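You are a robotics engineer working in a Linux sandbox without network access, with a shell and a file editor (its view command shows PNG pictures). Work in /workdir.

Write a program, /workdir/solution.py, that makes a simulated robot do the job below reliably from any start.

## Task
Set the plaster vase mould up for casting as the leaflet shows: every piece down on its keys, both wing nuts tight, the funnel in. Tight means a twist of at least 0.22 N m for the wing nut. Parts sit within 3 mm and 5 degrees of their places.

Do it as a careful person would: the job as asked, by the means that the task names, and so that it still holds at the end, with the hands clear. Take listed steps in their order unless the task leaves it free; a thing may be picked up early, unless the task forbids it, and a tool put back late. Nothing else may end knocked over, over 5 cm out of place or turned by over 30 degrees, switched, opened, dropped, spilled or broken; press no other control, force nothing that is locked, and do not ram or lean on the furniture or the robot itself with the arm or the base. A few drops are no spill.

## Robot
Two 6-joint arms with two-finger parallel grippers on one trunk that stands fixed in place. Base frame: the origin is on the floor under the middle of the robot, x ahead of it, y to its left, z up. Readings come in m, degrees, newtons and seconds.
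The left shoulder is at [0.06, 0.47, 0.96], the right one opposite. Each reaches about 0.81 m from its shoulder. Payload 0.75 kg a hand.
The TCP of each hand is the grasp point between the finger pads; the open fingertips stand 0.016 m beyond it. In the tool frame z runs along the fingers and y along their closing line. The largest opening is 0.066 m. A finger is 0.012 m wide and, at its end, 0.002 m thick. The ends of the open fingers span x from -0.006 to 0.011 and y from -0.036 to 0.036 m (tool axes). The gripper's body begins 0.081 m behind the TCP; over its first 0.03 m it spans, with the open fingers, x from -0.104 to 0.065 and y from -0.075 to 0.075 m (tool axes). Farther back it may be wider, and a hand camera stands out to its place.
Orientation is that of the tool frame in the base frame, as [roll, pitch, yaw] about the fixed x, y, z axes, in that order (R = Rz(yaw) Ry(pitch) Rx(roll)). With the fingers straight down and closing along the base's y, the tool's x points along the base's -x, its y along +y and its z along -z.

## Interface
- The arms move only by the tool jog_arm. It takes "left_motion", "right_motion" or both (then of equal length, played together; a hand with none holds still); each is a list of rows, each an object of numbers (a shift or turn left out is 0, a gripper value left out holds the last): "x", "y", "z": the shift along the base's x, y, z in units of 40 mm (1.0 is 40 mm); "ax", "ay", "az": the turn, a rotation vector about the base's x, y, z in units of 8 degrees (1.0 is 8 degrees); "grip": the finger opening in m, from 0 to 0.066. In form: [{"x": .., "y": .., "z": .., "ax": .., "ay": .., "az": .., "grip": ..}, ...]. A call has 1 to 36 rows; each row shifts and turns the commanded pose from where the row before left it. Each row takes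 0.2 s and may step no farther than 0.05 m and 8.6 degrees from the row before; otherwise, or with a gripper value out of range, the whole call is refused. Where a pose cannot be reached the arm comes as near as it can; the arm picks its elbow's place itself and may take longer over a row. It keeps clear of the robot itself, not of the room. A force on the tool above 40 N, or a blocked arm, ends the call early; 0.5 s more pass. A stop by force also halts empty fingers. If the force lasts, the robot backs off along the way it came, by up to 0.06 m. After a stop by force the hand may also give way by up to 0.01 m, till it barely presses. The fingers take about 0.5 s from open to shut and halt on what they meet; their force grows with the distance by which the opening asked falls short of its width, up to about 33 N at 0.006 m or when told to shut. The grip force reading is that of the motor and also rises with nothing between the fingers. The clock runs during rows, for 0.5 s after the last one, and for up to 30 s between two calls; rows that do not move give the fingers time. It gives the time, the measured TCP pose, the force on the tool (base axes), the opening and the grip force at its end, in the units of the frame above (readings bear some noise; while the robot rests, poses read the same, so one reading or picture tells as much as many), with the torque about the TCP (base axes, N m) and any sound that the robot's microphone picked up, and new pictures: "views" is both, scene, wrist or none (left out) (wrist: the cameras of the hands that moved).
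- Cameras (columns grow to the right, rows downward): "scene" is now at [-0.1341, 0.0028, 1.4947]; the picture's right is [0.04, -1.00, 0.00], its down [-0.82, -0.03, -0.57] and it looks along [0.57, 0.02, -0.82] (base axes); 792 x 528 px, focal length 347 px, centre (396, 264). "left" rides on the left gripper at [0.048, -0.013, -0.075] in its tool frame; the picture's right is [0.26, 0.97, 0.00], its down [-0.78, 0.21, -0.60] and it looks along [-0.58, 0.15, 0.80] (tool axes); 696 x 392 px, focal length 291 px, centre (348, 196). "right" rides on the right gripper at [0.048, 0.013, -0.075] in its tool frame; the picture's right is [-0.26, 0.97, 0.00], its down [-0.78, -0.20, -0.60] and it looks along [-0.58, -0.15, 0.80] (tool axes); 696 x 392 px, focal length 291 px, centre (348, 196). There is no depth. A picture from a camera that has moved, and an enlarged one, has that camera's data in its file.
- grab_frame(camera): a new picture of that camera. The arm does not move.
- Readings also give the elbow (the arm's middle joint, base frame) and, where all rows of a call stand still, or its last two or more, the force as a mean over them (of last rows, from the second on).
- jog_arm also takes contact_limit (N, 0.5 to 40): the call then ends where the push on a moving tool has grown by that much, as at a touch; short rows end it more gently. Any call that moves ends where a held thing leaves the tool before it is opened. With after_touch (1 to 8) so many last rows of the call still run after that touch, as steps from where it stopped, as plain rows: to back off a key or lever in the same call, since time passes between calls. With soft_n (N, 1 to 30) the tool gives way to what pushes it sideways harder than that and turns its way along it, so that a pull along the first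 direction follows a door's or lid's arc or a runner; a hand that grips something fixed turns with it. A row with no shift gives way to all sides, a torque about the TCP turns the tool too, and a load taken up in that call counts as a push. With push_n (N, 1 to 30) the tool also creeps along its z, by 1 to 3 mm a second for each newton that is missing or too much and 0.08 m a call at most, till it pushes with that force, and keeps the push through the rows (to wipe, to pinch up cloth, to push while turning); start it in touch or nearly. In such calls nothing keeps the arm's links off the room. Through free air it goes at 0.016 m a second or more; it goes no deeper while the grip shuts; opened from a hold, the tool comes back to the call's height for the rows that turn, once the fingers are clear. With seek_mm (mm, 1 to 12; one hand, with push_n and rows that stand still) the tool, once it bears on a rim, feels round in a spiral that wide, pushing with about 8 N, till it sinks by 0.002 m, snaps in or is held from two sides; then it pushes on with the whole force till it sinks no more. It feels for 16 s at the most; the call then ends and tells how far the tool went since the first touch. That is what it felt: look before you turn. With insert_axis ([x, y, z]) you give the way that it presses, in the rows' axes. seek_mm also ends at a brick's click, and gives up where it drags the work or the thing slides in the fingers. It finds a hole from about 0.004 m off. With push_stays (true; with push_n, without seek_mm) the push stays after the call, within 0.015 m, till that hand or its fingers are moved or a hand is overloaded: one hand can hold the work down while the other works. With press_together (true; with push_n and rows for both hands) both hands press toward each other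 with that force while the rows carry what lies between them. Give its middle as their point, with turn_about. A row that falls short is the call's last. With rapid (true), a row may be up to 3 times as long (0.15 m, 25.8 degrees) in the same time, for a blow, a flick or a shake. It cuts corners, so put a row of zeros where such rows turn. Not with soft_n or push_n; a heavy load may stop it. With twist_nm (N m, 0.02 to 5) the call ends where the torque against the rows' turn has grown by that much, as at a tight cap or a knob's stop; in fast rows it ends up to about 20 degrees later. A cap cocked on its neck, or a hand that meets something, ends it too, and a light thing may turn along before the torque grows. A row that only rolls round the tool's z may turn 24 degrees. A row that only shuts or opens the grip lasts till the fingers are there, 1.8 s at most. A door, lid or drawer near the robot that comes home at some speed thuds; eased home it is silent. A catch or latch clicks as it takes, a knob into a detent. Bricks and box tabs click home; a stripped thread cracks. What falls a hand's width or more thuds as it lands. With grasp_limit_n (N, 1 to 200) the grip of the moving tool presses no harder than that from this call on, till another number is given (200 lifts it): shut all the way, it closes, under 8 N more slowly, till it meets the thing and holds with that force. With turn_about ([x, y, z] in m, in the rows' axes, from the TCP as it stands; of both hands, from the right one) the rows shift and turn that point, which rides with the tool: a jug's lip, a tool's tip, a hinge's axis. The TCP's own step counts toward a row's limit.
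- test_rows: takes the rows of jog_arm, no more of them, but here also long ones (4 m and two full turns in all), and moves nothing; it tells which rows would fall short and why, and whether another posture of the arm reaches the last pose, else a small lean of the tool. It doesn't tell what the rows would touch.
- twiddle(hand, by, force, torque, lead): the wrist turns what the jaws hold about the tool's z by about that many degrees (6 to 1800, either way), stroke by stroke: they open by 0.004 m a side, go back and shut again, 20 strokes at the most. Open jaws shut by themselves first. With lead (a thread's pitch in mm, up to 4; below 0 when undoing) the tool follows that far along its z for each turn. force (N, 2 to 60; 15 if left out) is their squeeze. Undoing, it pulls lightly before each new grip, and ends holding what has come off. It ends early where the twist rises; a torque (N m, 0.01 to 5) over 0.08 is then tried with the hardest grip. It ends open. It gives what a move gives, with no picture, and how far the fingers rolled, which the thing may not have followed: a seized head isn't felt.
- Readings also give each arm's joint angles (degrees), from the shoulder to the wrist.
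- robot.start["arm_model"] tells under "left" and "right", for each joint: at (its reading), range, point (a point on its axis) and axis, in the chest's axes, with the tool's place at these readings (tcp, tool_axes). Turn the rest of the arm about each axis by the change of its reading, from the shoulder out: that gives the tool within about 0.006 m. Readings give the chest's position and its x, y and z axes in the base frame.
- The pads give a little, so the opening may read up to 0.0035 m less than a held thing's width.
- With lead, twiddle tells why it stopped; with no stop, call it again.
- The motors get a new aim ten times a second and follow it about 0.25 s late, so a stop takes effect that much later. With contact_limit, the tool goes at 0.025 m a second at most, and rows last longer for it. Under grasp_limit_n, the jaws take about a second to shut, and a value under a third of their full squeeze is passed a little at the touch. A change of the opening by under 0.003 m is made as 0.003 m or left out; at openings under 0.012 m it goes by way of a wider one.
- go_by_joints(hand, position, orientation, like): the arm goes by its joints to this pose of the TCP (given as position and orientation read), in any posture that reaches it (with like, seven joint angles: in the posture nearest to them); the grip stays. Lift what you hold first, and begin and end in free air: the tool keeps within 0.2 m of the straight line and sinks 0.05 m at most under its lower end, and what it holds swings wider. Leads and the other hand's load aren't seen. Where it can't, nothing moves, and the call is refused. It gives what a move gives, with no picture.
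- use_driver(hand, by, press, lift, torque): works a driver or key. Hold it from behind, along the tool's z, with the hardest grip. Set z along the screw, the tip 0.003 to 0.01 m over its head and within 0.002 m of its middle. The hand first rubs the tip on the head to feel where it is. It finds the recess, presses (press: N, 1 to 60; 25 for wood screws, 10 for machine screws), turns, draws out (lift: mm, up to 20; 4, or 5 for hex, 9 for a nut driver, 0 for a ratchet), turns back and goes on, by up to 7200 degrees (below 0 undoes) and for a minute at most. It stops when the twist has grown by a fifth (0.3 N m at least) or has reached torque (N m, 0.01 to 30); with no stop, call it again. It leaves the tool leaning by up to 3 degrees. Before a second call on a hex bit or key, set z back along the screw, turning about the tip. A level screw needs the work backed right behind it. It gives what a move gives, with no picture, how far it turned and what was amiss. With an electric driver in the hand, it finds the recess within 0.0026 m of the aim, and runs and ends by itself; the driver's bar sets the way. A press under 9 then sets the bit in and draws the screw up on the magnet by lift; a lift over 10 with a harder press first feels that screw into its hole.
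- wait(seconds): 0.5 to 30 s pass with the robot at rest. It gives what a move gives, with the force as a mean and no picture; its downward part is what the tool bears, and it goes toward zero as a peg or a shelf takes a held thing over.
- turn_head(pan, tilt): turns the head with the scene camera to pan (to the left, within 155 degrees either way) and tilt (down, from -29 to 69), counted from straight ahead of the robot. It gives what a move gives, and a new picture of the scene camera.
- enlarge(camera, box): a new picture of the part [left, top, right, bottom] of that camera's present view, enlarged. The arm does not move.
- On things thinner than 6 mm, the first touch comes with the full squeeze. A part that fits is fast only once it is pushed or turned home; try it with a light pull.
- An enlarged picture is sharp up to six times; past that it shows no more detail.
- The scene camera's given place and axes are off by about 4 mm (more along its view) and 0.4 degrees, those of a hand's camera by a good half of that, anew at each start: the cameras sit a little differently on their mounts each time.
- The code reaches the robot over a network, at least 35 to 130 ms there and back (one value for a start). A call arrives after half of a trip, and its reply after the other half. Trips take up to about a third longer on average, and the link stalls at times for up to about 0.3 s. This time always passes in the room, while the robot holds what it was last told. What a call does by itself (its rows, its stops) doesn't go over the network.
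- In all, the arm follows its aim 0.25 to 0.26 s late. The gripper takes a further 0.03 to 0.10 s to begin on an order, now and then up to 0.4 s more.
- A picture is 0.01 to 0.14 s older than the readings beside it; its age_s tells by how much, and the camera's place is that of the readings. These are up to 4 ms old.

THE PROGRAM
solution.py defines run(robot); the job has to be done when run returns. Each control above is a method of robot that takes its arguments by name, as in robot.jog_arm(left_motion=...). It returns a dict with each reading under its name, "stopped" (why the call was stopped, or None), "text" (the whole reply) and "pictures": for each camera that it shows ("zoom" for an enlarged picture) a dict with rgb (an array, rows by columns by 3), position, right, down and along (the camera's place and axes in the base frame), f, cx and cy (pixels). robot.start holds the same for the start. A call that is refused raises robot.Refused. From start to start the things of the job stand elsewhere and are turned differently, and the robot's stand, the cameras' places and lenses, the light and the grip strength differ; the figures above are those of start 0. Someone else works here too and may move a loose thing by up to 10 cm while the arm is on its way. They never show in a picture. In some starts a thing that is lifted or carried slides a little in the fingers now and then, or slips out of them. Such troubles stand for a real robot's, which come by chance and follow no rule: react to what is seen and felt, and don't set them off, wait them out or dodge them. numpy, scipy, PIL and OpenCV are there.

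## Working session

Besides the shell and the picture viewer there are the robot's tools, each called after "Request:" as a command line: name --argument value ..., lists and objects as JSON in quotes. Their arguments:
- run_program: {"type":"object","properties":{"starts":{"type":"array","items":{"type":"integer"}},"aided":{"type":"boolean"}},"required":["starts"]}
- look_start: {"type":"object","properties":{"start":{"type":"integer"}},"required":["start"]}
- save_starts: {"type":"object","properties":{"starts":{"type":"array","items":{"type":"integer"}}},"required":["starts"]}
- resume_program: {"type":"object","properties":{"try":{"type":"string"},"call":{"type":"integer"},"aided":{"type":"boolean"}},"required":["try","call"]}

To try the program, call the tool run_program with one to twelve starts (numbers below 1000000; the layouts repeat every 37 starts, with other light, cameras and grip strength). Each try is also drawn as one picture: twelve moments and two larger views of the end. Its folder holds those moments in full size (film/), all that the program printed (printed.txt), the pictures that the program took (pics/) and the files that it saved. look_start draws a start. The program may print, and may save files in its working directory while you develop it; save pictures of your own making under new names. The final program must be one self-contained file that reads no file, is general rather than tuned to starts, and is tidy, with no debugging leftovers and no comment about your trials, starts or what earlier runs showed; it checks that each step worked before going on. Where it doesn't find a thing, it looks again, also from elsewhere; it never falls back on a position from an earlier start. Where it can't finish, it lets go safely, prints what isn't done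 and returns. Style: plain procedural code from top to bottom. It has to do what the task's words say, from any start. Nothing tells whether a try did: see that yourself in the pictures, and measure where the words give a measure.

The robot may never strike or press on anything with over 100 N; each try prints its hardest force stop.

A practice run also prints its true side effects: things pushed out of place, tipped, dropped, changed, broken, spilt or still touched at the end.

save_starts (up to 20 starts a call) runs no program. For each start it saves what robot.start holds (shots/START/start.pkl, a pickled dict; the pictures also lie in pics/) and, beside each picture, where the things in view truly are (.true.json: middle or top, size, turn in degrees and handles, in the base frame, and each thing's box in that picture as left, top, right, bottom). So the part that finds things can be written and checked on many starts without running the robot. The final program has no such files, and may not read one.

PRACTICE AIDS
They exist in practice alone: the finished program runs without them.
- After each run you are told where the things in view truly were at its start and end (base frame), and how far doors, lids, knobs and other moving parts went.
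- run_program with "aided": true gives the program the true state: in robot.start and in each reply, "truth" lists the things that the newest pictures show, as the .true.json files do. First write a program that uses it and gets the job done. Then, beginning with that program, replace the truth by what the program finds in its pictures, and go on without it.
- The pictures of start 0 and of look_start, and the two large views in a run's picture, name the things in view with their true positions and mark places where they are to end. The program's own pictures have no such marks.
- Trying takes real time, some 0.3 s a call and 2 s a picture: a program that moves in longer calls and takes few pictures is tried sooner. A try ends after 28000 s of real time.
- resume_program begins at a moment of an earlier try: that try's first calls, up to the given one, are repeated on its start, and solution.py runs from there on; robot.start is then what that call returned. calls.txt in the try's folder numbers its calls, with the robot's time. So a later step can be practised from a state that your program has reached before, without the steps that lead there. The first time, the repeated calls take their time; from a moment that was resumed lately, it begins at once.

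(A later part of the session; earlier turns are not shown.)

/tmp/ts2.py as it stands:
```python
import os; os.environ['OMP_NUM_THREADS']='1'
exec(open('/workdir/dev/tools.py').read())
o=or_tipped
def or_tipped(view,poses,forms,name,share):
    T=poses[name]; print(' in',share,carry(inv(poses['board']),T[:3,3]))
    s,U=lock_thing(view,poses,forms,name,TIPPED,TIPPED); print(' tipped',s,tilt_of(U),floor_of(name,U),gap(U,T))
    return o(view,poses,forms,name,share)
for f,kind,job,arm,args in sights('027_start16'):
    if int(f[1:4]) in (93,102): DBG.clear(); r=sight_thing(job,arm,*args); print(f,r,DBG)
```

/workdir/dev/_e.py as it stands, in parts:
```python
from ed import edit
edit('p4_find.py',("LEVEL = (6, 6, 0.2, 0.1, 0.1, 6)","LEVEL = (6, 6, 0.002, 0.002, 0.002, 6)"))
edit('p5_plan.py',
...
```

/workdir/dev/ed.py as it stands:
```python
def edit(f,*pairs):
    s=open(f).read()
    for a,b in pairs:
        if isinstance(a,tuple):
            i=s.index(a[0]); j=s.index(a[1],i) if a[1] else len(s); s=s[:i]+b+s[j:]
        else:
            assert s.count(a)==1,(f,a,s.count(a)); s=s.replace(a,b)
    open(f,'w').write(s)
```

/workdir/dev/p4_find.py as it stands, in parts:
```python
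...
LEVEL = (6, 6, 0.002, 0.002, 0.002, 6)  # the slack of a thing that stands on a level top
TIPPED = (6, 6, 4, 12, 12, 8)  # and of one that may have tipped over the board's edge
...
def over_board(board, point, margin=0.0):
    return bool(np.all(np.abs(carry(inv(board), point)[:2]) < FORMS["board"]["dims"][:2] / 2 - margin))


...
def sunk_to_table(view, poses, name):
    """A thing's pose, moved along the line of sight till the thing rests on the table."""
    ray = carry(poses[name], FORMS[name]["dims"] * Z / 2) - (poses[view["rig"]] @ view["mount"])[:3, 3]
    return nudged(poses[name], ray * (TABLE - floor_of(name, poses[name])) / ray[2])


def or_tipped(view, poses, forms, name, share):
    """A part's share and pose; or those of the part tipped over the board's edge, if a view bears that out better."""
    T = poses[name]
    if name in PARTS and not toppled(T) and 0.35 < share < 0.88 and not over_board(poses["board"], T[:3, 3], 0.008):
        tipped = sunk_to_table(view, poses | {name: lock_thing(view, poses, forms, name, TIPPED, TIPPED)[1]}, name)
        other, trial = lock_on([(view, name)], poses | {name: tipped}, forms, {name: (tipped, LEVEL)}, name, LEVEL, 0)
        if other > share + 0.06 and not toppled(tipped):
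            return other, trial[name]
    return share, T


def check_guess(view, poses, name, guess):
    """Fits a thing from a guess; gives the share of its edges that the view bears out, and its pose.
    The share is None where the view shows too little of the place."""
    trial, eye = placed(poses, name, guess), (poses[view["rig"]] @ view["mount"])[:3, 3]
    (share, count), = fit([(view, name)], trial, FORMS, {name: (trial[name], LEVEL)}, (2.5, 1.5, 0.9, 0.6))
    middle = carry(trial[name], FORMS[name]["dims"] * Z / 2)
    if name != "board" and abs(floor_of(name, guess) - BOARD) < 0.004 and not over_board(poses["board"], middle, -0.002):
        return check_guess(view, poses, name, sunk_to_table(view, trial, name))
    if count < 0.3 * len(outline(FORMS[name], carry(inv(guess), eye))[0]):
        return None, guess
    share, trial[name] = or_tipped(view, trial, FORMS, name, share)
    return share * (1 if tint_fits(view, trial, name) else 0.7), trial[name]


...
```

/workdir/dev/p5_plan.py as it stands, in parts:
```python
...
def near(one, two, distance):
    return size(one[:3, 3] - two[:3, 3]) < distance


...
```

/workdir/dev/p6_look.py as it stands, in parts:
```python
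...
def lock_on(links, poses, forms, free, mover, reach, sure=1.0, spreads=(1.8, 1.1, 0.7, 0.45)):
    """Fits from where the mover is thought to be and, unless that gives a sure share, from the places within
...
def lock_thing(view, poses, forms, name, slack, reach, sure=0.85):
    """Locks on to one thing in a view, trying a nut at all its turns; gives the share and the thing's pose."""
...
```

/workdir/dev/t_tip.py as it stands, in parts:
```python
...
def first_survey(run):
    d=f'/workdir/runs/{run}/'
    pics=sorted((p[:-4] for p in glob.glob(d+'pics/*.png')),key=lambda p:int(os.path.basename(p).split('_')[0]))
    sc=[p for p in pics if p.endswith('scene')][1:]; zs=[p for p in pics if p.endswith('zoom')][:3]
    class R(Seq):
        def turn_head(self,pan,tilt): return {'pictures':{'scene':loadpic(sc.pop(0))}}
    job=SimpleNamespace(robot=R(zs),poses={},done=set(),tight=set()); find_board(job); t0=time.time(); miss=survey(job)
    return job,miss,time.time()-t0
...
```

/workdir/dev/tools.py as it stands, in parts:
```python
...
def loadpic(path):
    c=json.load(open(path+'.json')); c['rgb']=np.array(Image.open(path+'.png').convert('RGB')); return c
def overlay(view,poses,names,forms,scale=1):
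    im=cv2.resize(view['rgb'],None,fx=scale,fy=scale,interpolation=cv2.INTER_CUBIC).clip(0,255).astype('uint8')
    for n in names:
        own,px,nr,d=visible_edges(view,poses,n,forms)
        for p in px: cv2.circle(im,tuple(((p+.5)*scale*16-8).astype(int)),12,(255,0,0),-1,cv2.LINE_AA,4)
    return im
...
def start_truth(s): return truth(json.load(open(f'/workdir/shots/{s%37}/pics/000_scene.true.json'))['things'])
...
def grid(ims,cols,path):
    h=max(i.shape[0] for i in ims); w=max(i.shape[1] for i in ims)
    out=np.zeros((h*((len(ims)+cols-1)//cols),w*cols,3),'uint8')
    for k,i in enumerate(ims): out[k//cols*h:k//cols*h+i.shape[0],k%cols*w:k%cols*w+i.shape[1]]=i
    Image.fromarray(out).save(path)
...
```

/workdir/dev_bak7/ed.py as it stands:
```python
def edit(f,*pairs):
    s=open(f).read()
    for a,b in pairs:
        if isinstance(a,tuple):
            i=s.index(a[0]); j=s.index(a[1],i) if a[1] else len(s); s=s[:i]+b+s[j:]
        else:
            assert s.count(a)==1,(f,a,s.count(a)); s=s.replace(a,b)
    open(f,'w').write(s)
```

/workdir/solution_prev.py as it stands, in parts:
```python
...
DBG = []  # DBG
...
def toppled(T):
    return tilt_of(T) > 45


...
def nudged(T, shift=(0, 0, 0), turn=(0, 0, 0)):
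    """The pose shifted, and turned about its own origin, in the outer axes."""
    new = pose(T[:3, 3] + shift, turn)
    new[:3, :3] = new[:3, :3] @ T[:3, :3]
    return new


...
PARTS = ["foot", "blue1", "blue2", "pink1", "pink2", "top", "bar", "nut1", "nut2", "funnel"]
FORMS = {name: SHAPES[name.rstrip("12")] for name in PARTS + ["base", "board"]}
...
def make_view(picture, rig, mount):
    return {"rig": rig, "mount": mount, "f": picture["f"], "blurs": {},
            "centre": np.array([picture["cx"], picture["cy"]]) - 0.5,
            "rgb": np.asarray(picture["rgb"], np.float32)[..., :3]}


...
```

```bash
cd /workdir/dev; python3 - <<'E'
from ed import edit
edit('p4_find.py',
(('def or_tipped(','def check_guess('),'''def or_tipped(view, poses, forms, name, share):
    """A part's share and pose; or those of the part tipped over the board's edge, if a view bears that out better."""
    level = poses[name]
    if name not in PARTS or toppled(level) or not 0.35 < share < 0.88 or over_board(poses["board"], level[:3, 3], 0.025):
        return share, level
    best, T = lock_thing(view, poses, forms, name, TIPPED, TIPPED)
    if best < share + 0.08 or toppled(T) or over_board(poses["board"], T[:3, 3], 0.008):
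        return share, level
    sunk = sunk_to_table(view, poses | {name: T}, name)
    other, trial = lock_on([(view, name)], poses | {name: sunk}, forms, {name: (sunk, LEVEL)}, name, LEVEL, 0)
    return (other, trial[name]) if other > best - 0.06 else (best, T) if near(T, sunk, 0.008) else (share, level)


'''))
E
python3 /tmp/ts2.py; timeout 500 python3 t_tip.py $(for s in 12 13 14 15 16 17 18 19 20 21 22 23; do echo 027_start$s; done) $(for s in 37 38 39 40 41 42 43 44 45 46 47 48; do echo 023_start$s; done)
```

```text
 in 0.5185185185185185 [0.2757 0.1475 0.0096]
 tipped 0.9523809523809523 10.832353579561339 0.7472934415173762 (array([ 0.0149, -0.0014, -0.0016]), array([-0.7098, 10.8117, -4.3238]))
s093_372.pkl True ['   thing [13.7 -0.9 -1.6] [-0.7 10.8 -4.8] top:1.00/217 board:1.00/118', '   sight 0.96 [ 7.8 -3.  -1.6] [0.5 1.9 0.5] off [ 2.8  0.5 -4.5] [0.2 1.5 0.6] L']
 in 0.4748603351955307 [0.276  0.1475 0.0096]
 tipped 0.95 11.409274572770663 0.7459449696824321 (array([ 0.015 , -0.0017, -0.0023]), array([-0.8339, 11.3818, -4.5468]))
s102_401.pkl True ['   thing [14.  -1.3 -2.3] [-0.8 11.4 -5.1] top:1.00/190 board:1.00/100', '   sight 0.95 [ 8.6 -3.6 -2.4] [0.5 2.4 0.5] off [ 3.7 -0.1 -5.4] [0.2 2.  0.6] L']
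027_start12 [] 13 s ['nut1 d[-2.  0.] tilt 0 [-0. -0.] floor 0.750']
027_start13 [] 13 s []
027_start14 [] 7 s []
027_start15 [] 9 s []
027_start16 [] 12 s ['top d[ 1. -1.] tilt 9 [0.16 0.01] floor 0.750', 'nut2 d[ 0. -1.] tilt 0 [-0. -0.] floor 0.750']
027_start17 [] 7 s []
027_start18 [] 10 s []
027_start19 [] 9 s []
027_start20 [] 9 s []
027_start21 [] 9 s ['nut2 d[-1.  0.] tilt 0 [-0.  0.] floor 0.750']
027_start22 [] 14 s ['nut2 d[1. 2.] tilt 18 [-0.3  -0.06] floor 0.750']
027_start23 ['base'] 14 s []
023_start37 [] 21 s []
023_start38 [] 7 s []
023_start39 [] 16 s []
023_start40 [] 11 s []
023_start41 [] 7 s ['funnel d[-0. -1.] tilt 0 [-0.  0.] floor 0.750']
023_start42 [] 7 s []
023_start43 [] 9 s []
023_start44 [] 10 s []
023_start45 [] 7 s []
023_start46 [] 10 s []
023_start47 [] 10 s ['funnel d[-9.  2.] tilt 0 [-0. -0.] floor 0.760']
023_start48 [] 8 s []
```

```bash
cd /workdir/dev; head -30 ../runs/027_start23/dbg.txt | cut -c1-140; grep -h "search base\|gone base" ../runs/02[357]_start*/dbg.txt | awk '{print $1,$3}' | sort | uniq -c | tr '\n' ';'; python3 - <<'E'
exec(open('/workdir/dev/t_tip.py').read().split("if __name__")[0])
job,miss,t=first_survey('027_start23'); TP=start_truth(23); P=dict(job.poses); P['base']=nudged(TP['base'],(P['board']-TP['board'])[:3,3])
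v=make_view(loadpic('/workdir/runs/027_start23/pics/009_zoom'),'head',np.eye(4))
print(check_guess(v,P,'base',P['base'])); print([d for d in DBG if 'base' in d])
grid([overlay(v,P,[],FORMS),overlay(v,P,['base'],FORMS)],2,'/tmp/a.png')
E
```

```text
  search board 0.84 (array([ 0.486, -0.075,  0.75 ]), -90)
  search base 0.63 (array([ 0.525, -0.068,  0.76 ]), 90)
  search foot 0.81 (array([0.358, 0.144, 0.76 ]), 91)
  search blue1 0.97 (array([0.484, 0.109, 0.76 ]), -89)
  search blue2 0.96 (array([0.581, 0.208, 0.76 ]), 1)
  search pink1 0.92 (array([0.483, 0.208, 0.76 ]), 1)
  search pink2 0.89 (array([0.582, 0.109, 0.76 ]), 91)
  search top 1.0 (array([ 0.526, -0.375,  0.76 ]), 65)
  search funnel 0.87 (array([ 0.345, -0.177,  0.76 ]), 5)
  search bar 1.0 (array([ 0.34 , -0.044,  0.76 ]), 72)
  search nut1 0.95 (array([ 0.446, -0.379,  0.76 ]), 78)
  search nut2 0.93 (array([ 0.59 , -0.258,  0.76 ]), 39)
mount left 0.95 [-1.92 -2.08  1.06] [ 0.04  0.07 -0.24]
      [o001]
mount right 0.94 [-2.03  0.29  1.57] [ 0.25  0.15 -0.14]
      [o002]
      [o003]
   sight 0.79 [-1.4  2.1 -0.9] [0.5 0.6 2. ] off [-1.4  2.1 -0.9] [0.5 0.6 2. ] 
  search base 0.23 (array([0.426, 0.28 , 0.76 ]), 5)
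      [o004]
   sight 0.87 [0.4 2.5 0.7] [0.7 1.2 1.9] off [0.4 2.5 0.7] [0.7 1.2 1.9] 
  search base 0.93 (array([ 0.531, -0.068,  0.76 ]), 90)
CALL 28 ['foot'] missing [] 65.3
FERRY foot left 0.0 [0.39  0.209] [0. 0. 1.] 65.3
   thing [-0.4 -0.   0. ] [-0.   0.   0.2] foot:0.86/211 blue1:1.00/10 pink1:1.00/31 pink2:1.00/6 bar:0.99/412 board:0.87/99
      [o005]
   sight 0.82 [1.3 3.3 0.6] [1.  0.8 2.1] off [1.3 3.3 0.6] [1.  0.8 2.1] L
   thing [-0.1  0.2  0. ] [-0.  0. -0.] foot:0.89/191 blue1:1.00/17 pink1:1.00/14 bar:0.99/362 board:0.93/81
      [o006]
   sight 0.85 [1.2 3.6 0.6] [1.  0.9 2.1] off [-0.1  0.3 -0. ] [0.  0.1 0. ] 
      1 gone 0.33;      1 gone 0.35;      1 gone 0.36;      1 gone 0.4;      1 gone 0.41;      2 gone 0.42;      2 gone 0.43;      1 gone 0.44;      1 gone 0.45;      2 gone 0.46;      2 gone 0.47;      1 gone 0.5;      1 gone 0.59;      1 gone 0.62;      2 gone 0.64;      1 gone 0.65;      1 search 0.23;      1 search 0.63;      1 search 0.75;      1 search 0.82;      1 search 0.83;      1 search 0.84;      1 search 0.86;      1 search 0.87;      2 search 0.88;      2 search 0.89;      3 search 0.9;      4 search 0.91;      7 search 0.92;      7 search 0.93;      7 search 0.94;      5 search 0.95;      4 search 0.96;      6 search 0.97;      3 search 0.98;      1 search 0.99;(0.9535483870967741, array([[ 0.001 ,  1.    ,  0.    ,  0.5312],
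       [-1.    ,  0.001 ,  0.    , -0.0685],
       [ 0.    , -0.    ,  1.    ,  0.7602],
       [ 0.    ,  0.    ,  0.    ,  1.    ]]))
['  search base 0.63 (array([ 0.525, -0.068,  0.76 ]), 90)']
```

View /tmp/a.png

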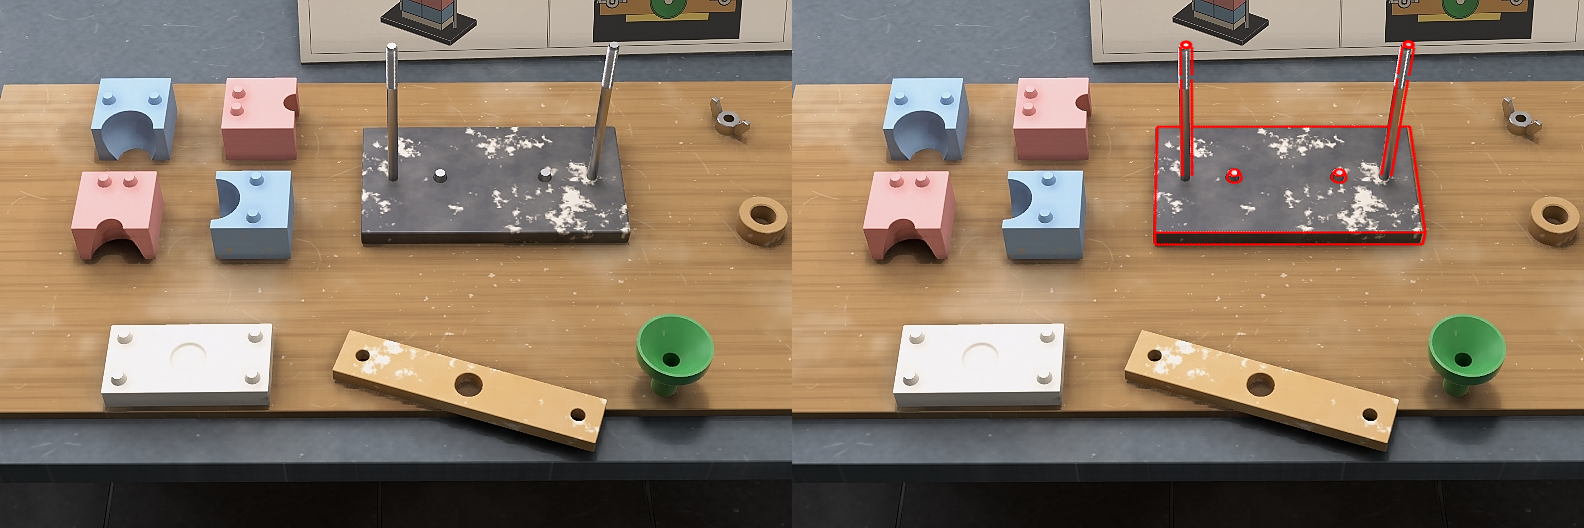

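```bash
ps aux | grep -E "python|t_plan" | grep -v grep; cat /tmp/p0.txt 2>/dev/null | tail -60; cd /workdir/dev; wc -l p*.py; ls
```

```text
11 ok 49 s 2 ferries F:bar.l F:nut1.r S[0.4  0.11]-90 foot.l10 blue1.l0 blue2.l0 pink1.l0 pink2.l0 top.r30 bar.l0 nut1.l0 nut2.r20 funnel.r30
23 ok 48 s 4 ferries F:foot.l F:blue1.l F:bar.r F:pink1.l S[0.4 0. ]-90 foot.l10 blue1.l0 blue2.l10 pink1.l10 pink2.l0 top.r10 bar.r10 nut1.r30 nut2.r0 funnel.r10
24 ok 53 s 2 ferries F:bar.l F:nut2.r S[0.42 0.03]54 foot.l10 blue1.l10 blue2.l0 pink1.l0 pink2.l0 top.r10 bar.l10 nut1.r0 nut2.l10 funnel.r20
25 ok 52 s 4 ferries F:blue1.l F:pink1.l F:foot.l F:nut1.r S[0.44 0.03]-112 foot.l20 blue1.l0 blue2.l10 pink1.l10 pink2.l0 top.r20 bar.r20 nut1.l0 nut2.r10 funnel.r30
26 ok 49 s 3 ferries F:foot.l F:nut1.r F:pink1.l S[0.4 0. ]98 foot.l10 blue1.l10 blue2.l0 pink1.l0 pink2.l10 top.r10 bar.r10 nut1.r0 nut2.r20 funnel.r10
27 ok 47 s 3 ferries F:bar.l F:nut2.r F:pink1.l S[0.41 0.01]-89 foot.l10 blue1.l10 blue2.l10 pink1.l0 pink2.l10 top.r10 bar.l10 nut1.r30 nut2.r0 funnel.r20
28 ok 39 s 2 ferries F:bar.l D:top25 F:top.r S[0.47 0.11]-127 foot.l10 blue1.l10 blue2.l0 pink1.l20 pink2.l0 top.r40 bar.l0 nut1.r30 nut2.l30 funnel.r40
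29 ok 42 s 0 ferries S[0.42 0.03]-92 foot.l10 blue1.l10 blue2.l0 pink1.l10 pink2.l0 top.r20 bar.l10 nut1.r40 nut2.r0 funnel.r20
30 ok 47 s 1 ferries F:bar.l S[ 0.38 -0.01]-91 foot.l10 blue1.l10 blue2.l0 pink1.l10 pink2.l0 top.r0 bar.l10 nut1.r20 nut2.r0 funnel.r10
31 ok 45 s 5 ferries F:blue1.l F:bar.r F:blue2.l F:pink1.l F:nut1.r S[0.43 0.02]-90 foot.l10 blue1.l10 blue2.l10 pink1.l0 pink2.l20 top.r20 bar.r20 nut1.r40 nut2.r10 funnel.r20
32 ok 51 s 1 ferries F:bar.l S[ 0.38 -0.01]-90 foot.l10 blue1.l10 blue2.l0 pink1.l10 pink2.l0 top.r0 bar.l10 nut1.r30 nut2.r0 funnel.r10
33 ok 44 s 1 ferries F:bar.r D:top15 S[0.43 0.04]-120 foot.l10 blue1.l10 blue2.l0 pink1.l0 pink2.l0 top.r10 bar.r20 nut1.l30 nut2.r0 funnel.r30
34 ok 51 s 2 ferries F:bar.l F:nut1.r S[0.37 0.11]-88 foot.l10 blue1.l0 blue2.l0 pink1.l0 pink2.l0 top.r30 bar.l0 nut1.l0 nut2.r20 funnel.r30
35 ok 47 s 1 ferries F:bar.r S[0.37 0.01]-91 foot.l10 blue1.l0 blue2.l0 pink1.l10 pink2.l0 top.r10 bar.r10 nut1.r10 nut2.r30 funnel.r10
36 ok 47 s 1 ferries F:bar.l S[ 0.38 -0.01]-90 foot.l10 blue1.l10 blue2.l0 pink1.l10 pink2.l0 top.r0 bar.l10 nut1.r20 nut2.r0 funnel.r10
37 ok 51 s 4 ferries F:bar.l F:pink1.l F:nut1.r F:nut2.r S[0.43 0.02]-91 foot.l10 blue1.l10 blue2.l0 pink1.l0 pink2.l10 top.r20 bar.l10 nut1.r0 nut2.r40 funnel.r20
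38 ok 43 s 4 ferries F:foot.l F:bar.r F:nut1.r F:pink1.l S[0.41 0.01]-89 foot.l10 blue1.l10 blue2.l0 pink1.l0 pink2.l10 top.r10 bar.r10 nut1.r0 nut2.r30 funnel.r20
39 ok 41 s 1 ferries F:bar.l S[0.4  0.04]-90 foot.l10 blue1.l0 blue2.l0 pink1.l0 pink2.l0 top.r10 bar.l0 nut1.r40 nut2.r10 funnel.r20
    89 p0_head.py
   147 p1_shapes.py
   259 p2_fit.py
   235 p3_arm.py
   186 p4_find.py
   328 p5_plan.py
   267 p6_look.py
   318 p7_handle.py
   132 p8_nut.py
   163 p9_run.py
    31 parfit.py
  2155 total
_e.py
b.py
basic.py
build.py
ed.py
ev.sh
g.py
o.py
p0_head.py
p1_shapes.py
p2_fit.py
p3_arm.py
p4_find.py
p5_plan.py
p6_look.py
p7_handle.py
p8_nut.py
p9_run.py
parfit.py
r_sight.py
seg.sh
sheet.py
t_id.py
t_id2.py
t_mock.py
t_mould.py
t_plan.py
t_right.py
t_sight.py
t_tip.py
t_top.py
tools.py
v.sh
x_data.py
x_err.py
x_force.py
x_id.py
x_nut.py
x_pl.py
x_pl2.py
x_top.py
```

```bash
cd /workdir/dev; cat p0_head.py p1_shapes.py p2_fit.py
```

```text
"""Sets the plaster vase mould up for casting: foot, halves, top, bar, wing nuts, funnel."""
import contextlib
import functools
import itertools
from types import SimpleNamespace

import cv2
import numpy as np
from scipy.optimize import lsq_linear
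from scipy.spatial import ConvexHull
from scipy.spatial.transform import Rotation

MM = 0.001
X, Y, Z = np.eye(3)
np.set_printoptions(precision=4, suppress=True, linewidth=170)  # DBG
DBG = []  # DBG
SHOWN = [0]  # DBG
def show(view, poses, names, forms, tag, second=None):  # DBG
    ims = []  # DBG
    for v in (view, second) if second else (view,):  # DBG
        im = v["rgb"].clip(0, 255).astype("uint8")[..., ::-1].copy()  # DBG
        for n in names:  # DBG
            for p in visible_edges(v, poses, n, forms)[1]: cv2.circle(im, tuple((p * 16).astype(int).tolist()), 10, (0, 0, 255), -1, cv2.LINE_AA, 4)  # DBG
        ims.append(cv2.copyMakeBorder(im, 0, 528 - im.shape[0], 0, 0, cv2.BORDER_CONSTANT) if second else im)  # DBG
    SHOWN[0] += 1; cv2.imwrite(f"o{SHOWN[0]:03d}_{tag}.jpg", np.hstack(ims)); dbg(f"      [o{SHOWN[0]:03d}]")  # DBG
def dbg(*a): DBG.append(' '.join(str(x) for x in a)); open('dbg.txt', 'a').write(DBG[-1] + '\n')  # DBG


# ---------------------------------------------------------------- poses

def pose(at=(0, 0, 0), turn=(0, 0, 0)):
    """A 4 x 4 pose from a position and a rotation vector in degrees."""
    T = np.eye(4)
    T[:3, :3] = cv2.Rodrigues(np.radians(np.array(turn, float)))[0]
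    T[:3, 3] = at
    return T


def flat(x, y, z, yaw=0.0):
    return pose((x, y, z), (0, 0, yaw))


def inv(T):
    back = np.eye(4)
    back[:3, :3] = T[:3, :3].T
    back[:3, 3] = -T[:3, :3].T @ T[:3, 3]
    return back


def carry(T, points):
    return np.asarray(points) @ T[:3, :3].T + T[:3, 3]


def size(v):
    return float(np.linalg.norm(v))


def yaw_of(T):
    return float(np.degrees(np.arctan2(T[1, 0], T[0, 0])))


def tilt_of(T):
    return float(np.degrees(np.arccos(np.clip(T[2, 2], -1, 1))))


def toppled(T):
    return tilt_of(T) > 45


def wrap(angle, period=360.0):
    return (angle + period / 2) % period - period / 2


def gap(goal, now):
    """Shift (m) and turn (degrees), in the outer axes, that take one pose to another."""
    turn = Rotation.from_matrix(goal[:3, :3] @ now[:3, :3].T).as_rotvec(degrees=True)
    return goal[:3, 3] - now[:3, 3], turn


def nudged(T, shift=(0, 0, 0), turn=(0, 0, 0)):
    """The pose shifted, and turned about its own origin, in the outer axes."""
    new = pose(T[:3, 3] + shift, turn)
    new[:3, :3] = new[:3, :3] @ T[:3, :3]
    return new


def raised(T, height):
    return nudged(T, (0, 0, height))


# ---------------------------------------------------------------- shapes (drawn in mm)
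# An edge sample is a row: point, tangent, the normals of its two faces, 1 if it is a hollow edge.

def line(a, b, face1, face2, step=2.0):
    a, b = np.array(a, float), np.array(b, float)
    count = max(2, round(size(b - a) / step))
    points = a + np.outer((np.arange(count) + 0.5) / count, b - a)
    rest = np.r_[(b - a) / size(b - a), face1, face2, 0]
    return np.c_[points * MM, np.tile(rest, (count, 1))]


def arc(x, y, z, radius, face=1, wall=1, slope=0.0, hollow=0, span=360, step=2.0):
    """A level circle between a flat face (up or down) and a wall (outward or inward)."""
    count = max(8, round(np.radians(span) * radius / step))
    a = np.radians(span) * ((np.arange(count) + 0.5) / count - 0.5)
    c, s, o = np.cos(a), np.sin(a), np.zeros(count)
    return np.c_[(x + radius * c) * MM, (y + radius * s) * MM, o + z * MM, -s, c, o,
                 o, o, o + face, wall * c, wall * s, o + slope, o + hollow]


def block(length, width, height, notch=(0, 0)):
    """Edges of a block; notch gives the radii of a cavity in its -x face, below and above."""
    a, b, edges = length / 2, width / 2, []
    for z, face, radius in ((0, -Z, notch[0]), (height, Z, notch[1])):
        edges.append(line((a, -b, z), (a, b, z), face, X))
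        for s in (-1, 1):
            edges.append(line((-a, s * b, z), (a, s * b, z), face, s * Y))
            edges.append(line((-a, s * radius, z), (-a, s * b, z), face, -X))
    for sx, sy in itertools.product((-1, 1), repeat=2):
        edges.append(line((sx * a, sy * b, 0), (sx * a, sy * b, height), sx * X, sy * Y))
    return edges


def box(xs, ys, zs):
    return np.array(list(itertools.product(xs, ys, zs)), float)


def drum(x, y, z0, r0, z1, r1):
    a = np.radians(np.arange(0, 360, 45))
    return np.vstack([np.c_[x + r * np.cos(a), y + r * np.sin(a), 0 * a + z]
                      for z, r in ((z0, r0), (z1, r1))])


def solid(corners):
    """The planes of the convex body round these corners."""
    planes = ConvexHull(np.array(corners, float) * MM).equations
    return planes[np.unique(planes.round(6), axis=0, return_index=True)[1]]


def shape(dims, edges, solids, cones=(), keys=(), period=180, tint=(0, 0, 0)):
    """cones are x, y, z0, r0, z1, r1; keys stand on the top face; period is the symmetry."""
    edges, cones, top = list(edges), list(cones), dims[2]
    for x, y in keys:
        edges += [arc(x, y, top + KEY_HEIGHT, KEY_TIP, slope=0.37),
                  arc(x, y, top, KEY_ROOT, slope=0.37, hollow=1)]
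        cones.append((x, y, top, KEY_ROOT, top + KEY_HEIGHT, KEY_TIP))
    edges = np.vstack(edges)
    face = box(*(np.linspace(-0.4, 0.4, int(d / 12) + 2) * d for d in dims[:2]), [top]) * MM
    walls = [drum(x, y, z, r, z, r)[:8:2] * MM for x, y, z0, r0, z1, r1 in cones
             for z, r in np.linspace((z0, r0), (z1, r1), int((z1 - z0) / 6) + 2)]
    return {"dims": np.array(dims) * MM, "edges": edges, "period": period, "tint": np.array(tint),
            "cones": np.array(cones, float).reshape(-1, 6) * MM, "solids": [solid(s) for s in solids],
            "corners": np.vstack(solids) * MM, "face": face, "skin": np.vstack([edges[::3, :3], face] + walls)}


def slab(dims, extra=(), notch=(0, 0), solids=(), **more):
    body = box((-dims[0] / 2, dims[0] / 2), (-dims[1] / 2, dims[1] / 2), (0, dims[2]))
    return shape(dims, block(*dims, notch) + list(extra), [body] + list(solids), **more)


def half(notch, keys, sockets, tint):
    holes = [arc(-28, 0, 36, notch[1], wall=-1, span=180), arc(-28, 0, 0, notch[0], face=-1, wall=-1, span=180)]
    holes += [arc(x, y, 0, SOCKET, face=-1, wall=-1) for x, y in sockets]
    return slab((56, 56, 36), holes, notch, keys=keys, period=360, tint=tint)


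def wing_nut():
    edges = [arc(0, 0, HUB_TOP, 8.55, step=0.8), arc(0, 0, HUB_TOP, 4.4, wall=-1, step=0.5),
             arc(0, 0, 0, 9, face=-1, step=1.2)]
    solids = [drum(0, 0, 0, 8.8, HUB_TOP - 0.3, 8.8)]
    for s in (-1, 1):
        rim = [np.array([s * r, 0, z])
               for r, z in ((9, 2.3), (14, 3), (20, 14), (19, 19.9), (14, 19.9), (8.8, 11.4))]
        faces = [s * np.cross(b - a, Y) / size(b - a) * -1 for a, b in zip(rim, rim[1:])]
        for k, face in enumerate(faces):
            edges += [line(rim[k] + 1.9 * side, rim[k + 1] + 1.9 * side, face, side, 1.0)
                      for side in (Y, -Y)]
            if k:
                edges.append(line(rim[k] - 1.6 * Y, rim[k] + 1.6 * Y, faces[k - 1], face, 1.0))
        solids.append([p + 1.9 * side for p in rim for side in (Y, -Y)])
    return shape((40, 18, 20), edges, solids, [(0, 0, 0.5, 9, HUB_TOP - 0.5, 9)])


def funnel():
    edges = [arc(0, 0, 52, 25, step=1.5), arc(0, 0, 52, 23, wall=-1, slope=0.6, step=1.5),
             arc(0, 0, 0, 7.2, face=-1, slope=-0.6, step=1.0), arc(0, 0, SPOUT, 13.3, face=-1, slope=-0.6)]
    return shape((50, 50, 52), edges,
                 [np.vstack([drum(0, 0, SPOUT, 13.3, 42, 25), drum(0, 0, 43, 25, 51.7, 25)]),
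                  drum(0, 0, 3, 8.5, SPOUT, 8.5)],
                 [(0, 0, 3, 8.55, SPOUT, 8.55), (0, 0, SPOUT, 13.3, 42, 25), (0, 0, 42, 25, 52, 25)],
                 period=1, tint=(-1, 2, -1))


@functools.lru_cache
def gripper(opening):
    """The fingers' edges, and the bodies of fingers, rail, wrist and cameras, in the tool frame."""
    edges, solids = [], []
    for s in (-1, 1):
        mirror, out = np.array([1, s, 1]), np.array([0, opening / MM / 2, 0])
        a, b, c, d, e = ((np.array(p) + out) * mirror for p in FINGER_EDGES)
        edges += [line(a, (b[0], a[1], a[2]), -s * Y, Z, 0.5), line(a, c, -s * Y, -X), line(d, e, s * Y, X)]
        solids.append((np.vstack([box((-2, 10), (-0.5, 4), [16.5]), box((-27, 25), (5, 30), [-45]),
                                  box((-30, 30), (7, 32), [-68])]) + out) * mirror)
    solids += [box((-26, 26), (-77, 77), (-108, -78)), box((-40, 35), (-30, 30), (-230, -95)),
               box((44, 65), (-23, 23), (-97, -73)),
               np.vstack([box([-104], (-23, 23), [-94]), box([-60], (-23, 23), [-112]),
                          box((-115, -40), (-23, 23), [-135]), box([-115], (-23, 23), [-115])])]
    return shape((0, 0, 0), edges, solids)


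KEY_ROOT, KEY_TIP, KEY_HEIGHT, SOCKET = 5.45, 3.55, 5.6, 6.2
ROD_X, ROD_TOP, HUB_TOP, SPOUT = 76, 148, 10.9, 24
FINGER_EDGES = [(-0.6, -0.6, 15), (7.5, -0.6, 15), (-13.9, 3.1, -22), (8.7, 2.8, 15), (16.4, 17.9, -22)]
SHAPES = {
    "base": shape((200, 110, 14),
                  block(199.8, 109.3, 13.7) + [arc(x, 0, ROD_TOP, 3.05, slope=1, step=0.7) for x in (-ROD_X, ROD_X)],
                  [box((-99.9, 99.9), (-54.6, 54.6), (0, 13.7))]
                  + [drum(x, 0, 14, 3.7, ROD_TOP - 1, 3.7) for x in (-ROD_X, ROD_X)],
                  cones=[(x, 0, low, r, high, r) for x in (-ROD_X, ROD_X)
                         for low, high, r in ((16, 116, 3.7), (120, ROD_TOP - 2, 3.95))],
                  keys=[(-40, 0), (40, 0)]),
    "foot": slab((112, 56, 18), keys=itertools.product((-45, 45), (-17, 17))),
    "blue": half((12, 19.8), [(3, -18), (3, 18)], [(17, -17), (17, 17)], (-1, 0, 1)),
    "pink": half((20, 9.4), [(17, -9.5), (17, 9.5)], [(3, -18), (3, 18)], (2, -1, -1)),
    "top": slab((112, 56, 16), [arc(0, 0, 16, 9.5, wall=-1, step=1)], tint=(1, 1, -2)),
    "bar": slab((184, 36, 12), [arc(x, 0, 12, r, wall=-1, step=1)
                                for x, r in ((-ROD_X, 4.9), (0, 9.5), (ROD_X, 4.9))]),
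    "nut": wing_nut(),
    "funnel": funnel(),
    "board": slab((800, 320, 10), [arc(200, 0, 26, 15, step=1), arc(200, 0, 26, 8, wall=-1, step=1)],
                  solids=[drum(200, 0, 10, 15, 25.7, 15)], cones=[(200, 0, 10, 15, 26, 15)], period=360),
}

PARTS = ["foot", "blue1", "blue2", "pink1", "pink2", "top", "bar", "nut1", "nut2", "funnel"]
FORMS = {name: SHAPES[name.rstrip("12")] for name in PARTS + ["base", "board"]}
TABLE, BOARD = 0.75, 0.76

# ---------------------------------------------------------------- fitting shapes to pictures
# A view rides on a rig (a hand or the head); poses maps the names of rigs and things to poses.

def camera_pose(picture):
    T = np.eye(4)
    axes = np.array([picture[k] for k in ("right", "down", "along")], float).T
    u, _, vt = np.linalg.svd(axes)
    T[:3, :3], T[:3, 3] = u @ vt, picture["position"]
    return T


def make_view(picture, rig, mount):
    return {"rig": rig, "mount": mount, "f": picture["f"], "blurs": {},
            "centre": np.array([picture["cx"], picture["cy"]]) - 0.5,
            "rgb": np.asarray(picture["rgb"], np.float32)[..., :3]}


def blurred(view, step):
    if step not in view["blurs"]:
        view["blurs"][step] = cv2.GaussianBlur(view["rgb"], (0, 0), 0.8 * step)
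    return view["blurs"][step]


def project(view, camera, points):
    """Pixels and depths of points."""
    q = (points - camera[:3, 3]) @ camera[:3, :3]
    depth = np.maximum(q[..., 2], 1e-3)
    return view["centre"] + view["f"] * q[..., :2] / depth[..., None], depth


def sample(image, pixels):
    pixels = pixels.astype(np.float32)
    return cv2.remap(image, pixels[..., 0], pixels[..., 1], cv2.INTER_LINEAR,
                     borderMode=cv2.BORDER_REPLICATE)


def within(view, pixels, margin=3):
    height, width = view["rgb"].shape[:2]
    return np.all((pixels >= margin) & (pixels <= (width - 1 - margin, height - 1 - margin)), axis=-1)


def hidden(points, eye, solids):
    """Which points lie behind one of the solids, given as (planes, pose); the eye's own housing aside."""
    behind = np.zeros(len(points), bool)
    for planes, T in solids:
        planes = planes @ inv(T) + (0, 0, 0, 0.2 * MM)
        at_eye = planes @ np.r_[eye, 1]
        if at_eye.max() > 0.005:
            at_points = points @ planes[:, :3].T + planes[:, 3]
            rate = at_eye - at_points
            cross = -at_points / np.where(np.abs(rate) < 1e-12, 1e-12, rate)
            enter = np.where(rate < 0, cross, 0).max(axis=1)
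            leave = np.where(rate >= 0, cross, 1).min(axis=1)
            behind |= np.maximum(enter, 0) < np.minimum(leave, 1)
    return behind


def outline(form, eye):
    """Points and tangents of the edges that face an eye, all in the thing's own frame."""
    edges = form["edges"]
    sight = eye - edges[:, :3]
    sight /= np.linalg.norm(sight, axis=1)[:, None]
    one, two = (np.sum(sight * edges[:, k:k + 3], axis=1) for k in (6, 9))
    low, high = np.minimum(one, two), np.maximum(one, two)
    shown = np.where(edges[:, 12] > 0, low > 0.05, high > 0.05)
    rows = [edges[shown, :6]]
    for x, y, z0, r0, z1, r1 in form["cones"]:
        spread = (r0 + (r1 - r0) / (z1 - z0) * (eye[2] - z0)) / np.hypot(eye[0] - x, eye[1] - y)
        if abs(spread) < 0.95:
            for side in (-1, 1):
                a = np.arctan2(eye[1] - y, eye[0] - x) + side * np.arccos(spread)
                ends = [np.array([x + r * np.cos(a), y + r * np.sin(a), z]) / MM
                        for z, r in ((z0, r0), (z1, r1))]
                rows.append(line(*ends, Z, Z)[:, :6])
    rows = np.vstack(rows)
    return rows[:, :3], rows[:, 3:]


def visible_edges(view, poses, name, forms):
    """The thing's edge samples that a view shows: own points, pixels, picture normals, depths."""
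    camera, T = poses[view["rig"]] @ view["mount"], poses[name]
    own, tangents = outline(forms[name], carry(inv(T), camera[:3, 3]))
    points = carry(T, own)
    pixels, depth = project(view, camera, points)
    along = project(view, camera, points + 1e-4 * tangents @ T[:3, :3].T)[0] - pixels
    length = np.linalg.norm(along, axis=1)
    keep = within(view, pixels) & (depth > 0.015) & (length * depth / view["f"] > 2e-5)
    keep[keep] = ~hidden(points[keep], camera[:3, 3], solids_of(poses, forms))
    normals = along[keep, ::-1] * (-1, 1) / length[keep, None]
    return own[keep], pixels[keep], normals, depth[keep]


def solids_of(poses, forms):
    return [(planes, poses[name]) for name, form in forms.items() if name in poses
            for planes in form["solids"]]


def edges_across(view, pixels, normals, spread):
    """Offsets and strengths of the picture's edges along each sample's normal."""
    step = int(np.clip(np.median(spread) / 2.5, 1, 4))
    count = int(np.clip(3 * spread.max() / step + 2, 4, 30))
    offsets = step * np.arange(-count, count + 1.0)
    grid = pixels[:, None] + offsets[:, None] * normals[:, None]
    along = normals[:, None, ::-1] * (1, -1)
    colours = sum(sample(blurred(view, step), grid + k * step * along) for k in (-1.5, 0, 1.5)) / 3
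    change = (colours[:, 2:] - colours[:, :-2]) / 2
    grey = change.mean(axis=2, keepdims=True)
    slope = np.linalg.norm(grey + 2 * (change - grey), axis=2)
    before, peak, after = slope[:, :-2], slope[:, 1:-1], slope[:, 2:]
    fine = 0.5 * (before - after) / np.minimum(before - 2 * peak + after, -1e-6)
    strength = np.where((peak >= before) & (peak > after), peak ** 2 / (peak ** 2 + 64), 0)
    return offsets[2:-2] + step * np.clip(fine, -0.5, 0.5), strength


def fit(links, poses, forms, free, spreads=(2.0, 1.2, 0.7, 0.4, 0.25)):
    """Moves the free poses till the edges of each (view, thing) link lie on the picture's.

    free maps a name to (expected pose, its slack in mm and degrees about the outer axes).
    Gives for each link the share of its samples that lie on an edge, and their number.
    """
    column = {name: 6 * k for k, name in enumerate(free)}
    support = [(0.0, 0)] * len(links)
    for spread_mm in spreads:
        traces = []
        for k, (view, name) in enumerate(links):
            own, pixels, normals, depth = visible_edges(view, poses, name, forms)
            support[k] = (0.0, 0)
            if len(own) >= 4:
                spread = np.maximum(spread_mm * MM * view["f"] / depth, 0.8)
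                traces.append((k, own, pixels, normals, spread,
                               *edges_across(view, pixels, normals, spread)))
        for _ in range(3):
            H, g = np.zeros((6 * len(free),) * 2), np.zeros(6 * len(free))
            for name, (expected, slack) in free.items():
                shift, turn = gap(expected, poses[name])
                weight = 1 / np.r_[np.array(slack[:3]) * MM, np.radians(slack[3:])] ** 2
                span = np.arange(6) + column[name]
                H[span, span] += weight
                g[span] += weight * np.r_[shift, np.radians(turn)]
            for k, own, pixels, normals, spread, offsets, strength in traces:
                view, name = links[k]
                camera, points = poses[view["rig"]] @ view["mount"], carry(poses[name], own)
                now, depth = project(view, camera, points)
                miss = offsets - np.sum((now - pixels) * normals, axis=1)[:, None]
                pull = strength * np.exp(-0.5 * (miss / spread[:, None]) ** 2)
                total = pull.sum(axis=1)
                support[k] = (float(np.mean(pull.max(axis=1) > 0.15)), len(own))
                error = np.sum(pull * miss, axis=1) / (total + 1e-9)
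                weight = total / (total + 0.2) / (1.0 + spread ** 2)
                inward = np.c_[normals * view["f"], -np.sum(normals * (now - view["centre"]), axis=1)]
                rate = inward / depth[:, None] @ camera[:3, :3].T
                J = np.zeros((len(own), len(g)))
                for key, sign in ((name, 1), (view["rig"], -1)):
                    if key in free:
                        lever = np.cross(points - poses[key][:3, 3], rate)
                        J[:, column[key]:column[key] + 6] += sign * np.c_[rate, lever]
                H += J.T @ (J * weight[:, None])
                g += J.T @ (weight * error)
            step = np.linalg.solve(H, g)
            for name, c in column.items():
                poses[name] = nudged(poses[name], step[c:c + 3], np.degrees(step[c + 3:c + 6]))
    return support


def edge_maps(rgb, bins=8):
    """For each of some directions, how clearly an edge runs across it at each pixel."""
    smooth = cv2.GaussianBlur(rgb, (0, 0), 0.7)
    smooth = 2 * smooth - smooth.mean(axis=2, keepdims=True)
    gx, gy = (cv2.Sobel(smooth, cv2.CV_32F, *d) / 8 for d in ((1, 0), (0, 1)))
    xx, xy, yy = (np.einsum("ijk,ijk->ij", a, b) for a, b in ((gx, gx), (gx, gy), (gy, gy)))
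    maps = []
    for a in np.arange(bins) * np.pi / bins:
        across = (xx - yy) * np.float32(np.cos(2 * a)) + xy * np.float32(2 * np.sin(2 * a))
        maps.append(across / (xx + yy + 100))
    return np.array(maps)


def direction_bins(normals, bins):
    return np.round(np.arctan2(normals[:, 1], normals[:, 0]) * bins / np.pi).astype(np.int32) % bins


def votes(maps, pixels, normals, low, high):
    """Mean edge match of the samples for each whole shift from low up to high (column, row)."""
    bins, height, width = maps.shape
    total = np.zeros((high[1] - low[1], high[0] - low[0]), np.float32)
    for (u, v), k in zip(np.round(pixels).astype(int) + low, direction_bins(normals, bins)):
        u0, v0 = max(u, 0), max(v, 0)
        u1, v1 = min(u + total.shape[1], width), min(v + total.shape[0], height)
        if u1 > u0 and v1 > v0:
            total[v0 - v:v1 - v, u0 - u:u1 - u] += maps[k, v0:v1, u0:u1]
    return total / max(len(pixels), 1)


def peaks(score, count, apart):
    """The (value, column, row) of the highest separate peaks."""
    score, found = score.copy(), []
    for _ in range(count):
        _, value, _, (u, v) = cv2.minMaxLoc(score)
        found.append((value, u, v))
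        cv2.circle(score, (u, v), apart, -1.0, -1)
    return found


def edge_finder(view, names, poses, forms, mover, scales):
    """For moves of a thing or rig, given in multiples of the scales, how the things' edge samples shift
    in a view (mm), and a function that tells how well each move brings them onto the picture's edges."""
    camera = poses[view["rig"]] @ view["mount"]
    seen = [visible_edges(view, poses, name, forms) for name in names]
    points = np.vstack([carry(poses[name], own) for name, (own, *_) in zip(names, seen)])
    pixels, normals, depth = (np.concatenate([s[k] for s in seen]) for k in (1, 2, 3))
    if len(points) < 12:
        return None
    per_mm = view["f"] * MM / np.median(depth)
    zoom = min(1.0, 1 / (per_mm * np.clip(np.ptp(pixels, axis=0).max() / per_mm / 60, 0.6, 1.3)))
    maps = edge_maps(cv2.resize(view["rgb"], None, fx=zoom, fy=zoom, interpolation=cv2.INTER_AREA))
    maps = np.pad([cv2.GaussianBlur(m, (0, 0), 1.0) for m in maps], ((0, 0), (1, 1), (1, 1)))
    few = np.linspace(0, len(points) - 1, min(len(points), 150)).astype(int)
    points, pixels, which = points[few], pixels[few], direction_bins(normals[few], len(maps))
    rates = []
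    for move in np.diag(scales) * (-0.1 if view["rig"] == mover else 0.1):
        moved = carry(nudged(poses[mover], move[:3] * MM, move[3:]) @ inv(poses[mover]), points)
        rates.append(10 * zoom * (project(view, camera, moved)[0] - pixels))
    rates, start = np.float32(rates), np.float32((pixels + 0.5) * zoom + 1)

    def match(moves):
        u, v = ((start[:, k] + np.float32(moves) @ rates[..., k]).clip(0, maps.shape[2 - k] - 1).astype(np.int32)
                for k in (0, 1))
        return maps.take((which * maps.shape[1] + v) * maps.shape[2] + u).mean(axis=1)

    return rates.reshape(6, -1) / np.sqrt(len(few)), match


def likely_places(links, poses, forms, mover, slack, count=4):
    """Poses of a thing or rig, within some times its slack, at which the links' edges meet the pictures'."""
    finders = []
    for view in {id(view): view for view, _ in links}.values():
        names = [name for seen, name in links if seen is view and (view["rig"] == mover) != (name == mover)]
        finders += filter(None, [names and edge_finder(view, names, poses, forms, mover, np.array(slack, float))])
    if not finders:
        return []

    def score(moves):
        return np.mean([match(moves) for _, match in finders], axis=0) - 0.004 * np.sum(moves ** 2, axis=1)

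    rates, chance = np.hstack([rate for rate, _ in finders]), np.random.default_rng(0)
    moves = chance.normal(size=(40000, 6)) * chance.uniform(0.2, 1, (40000, 1))
    moves = moves[np.argsort(-score(moves))[:150]]
    for cells in (1.5, 1.2, 0.9, 0.7, 0.5, 0.3):
        spread = np.linalg.inv(rates @ rates.T / cells ** 2 + np.eye(6) * 4)
        trials = moves[:, None] + chance.multivariate_normal(np.zeros(6), spread, (len(moves), 40))
        trials[:, 0] = moves
        scores = score(trials.reshape(-1, 6)).reshape(len(moves), -1)
        moves = trials[np.arange(len(moves)), scores.argmax(axis=1)][np.argsort(-scores.max(axis=1))]
    best = []
    for move in moves:
        if len(best) < count and all(size((move - other) @ rates) > 3 for other in best):
            best.append(move)
    return [nudged(poses[mover], (move * slack)[:3] * MM, (move * slack)[3:]) for move in best]
```

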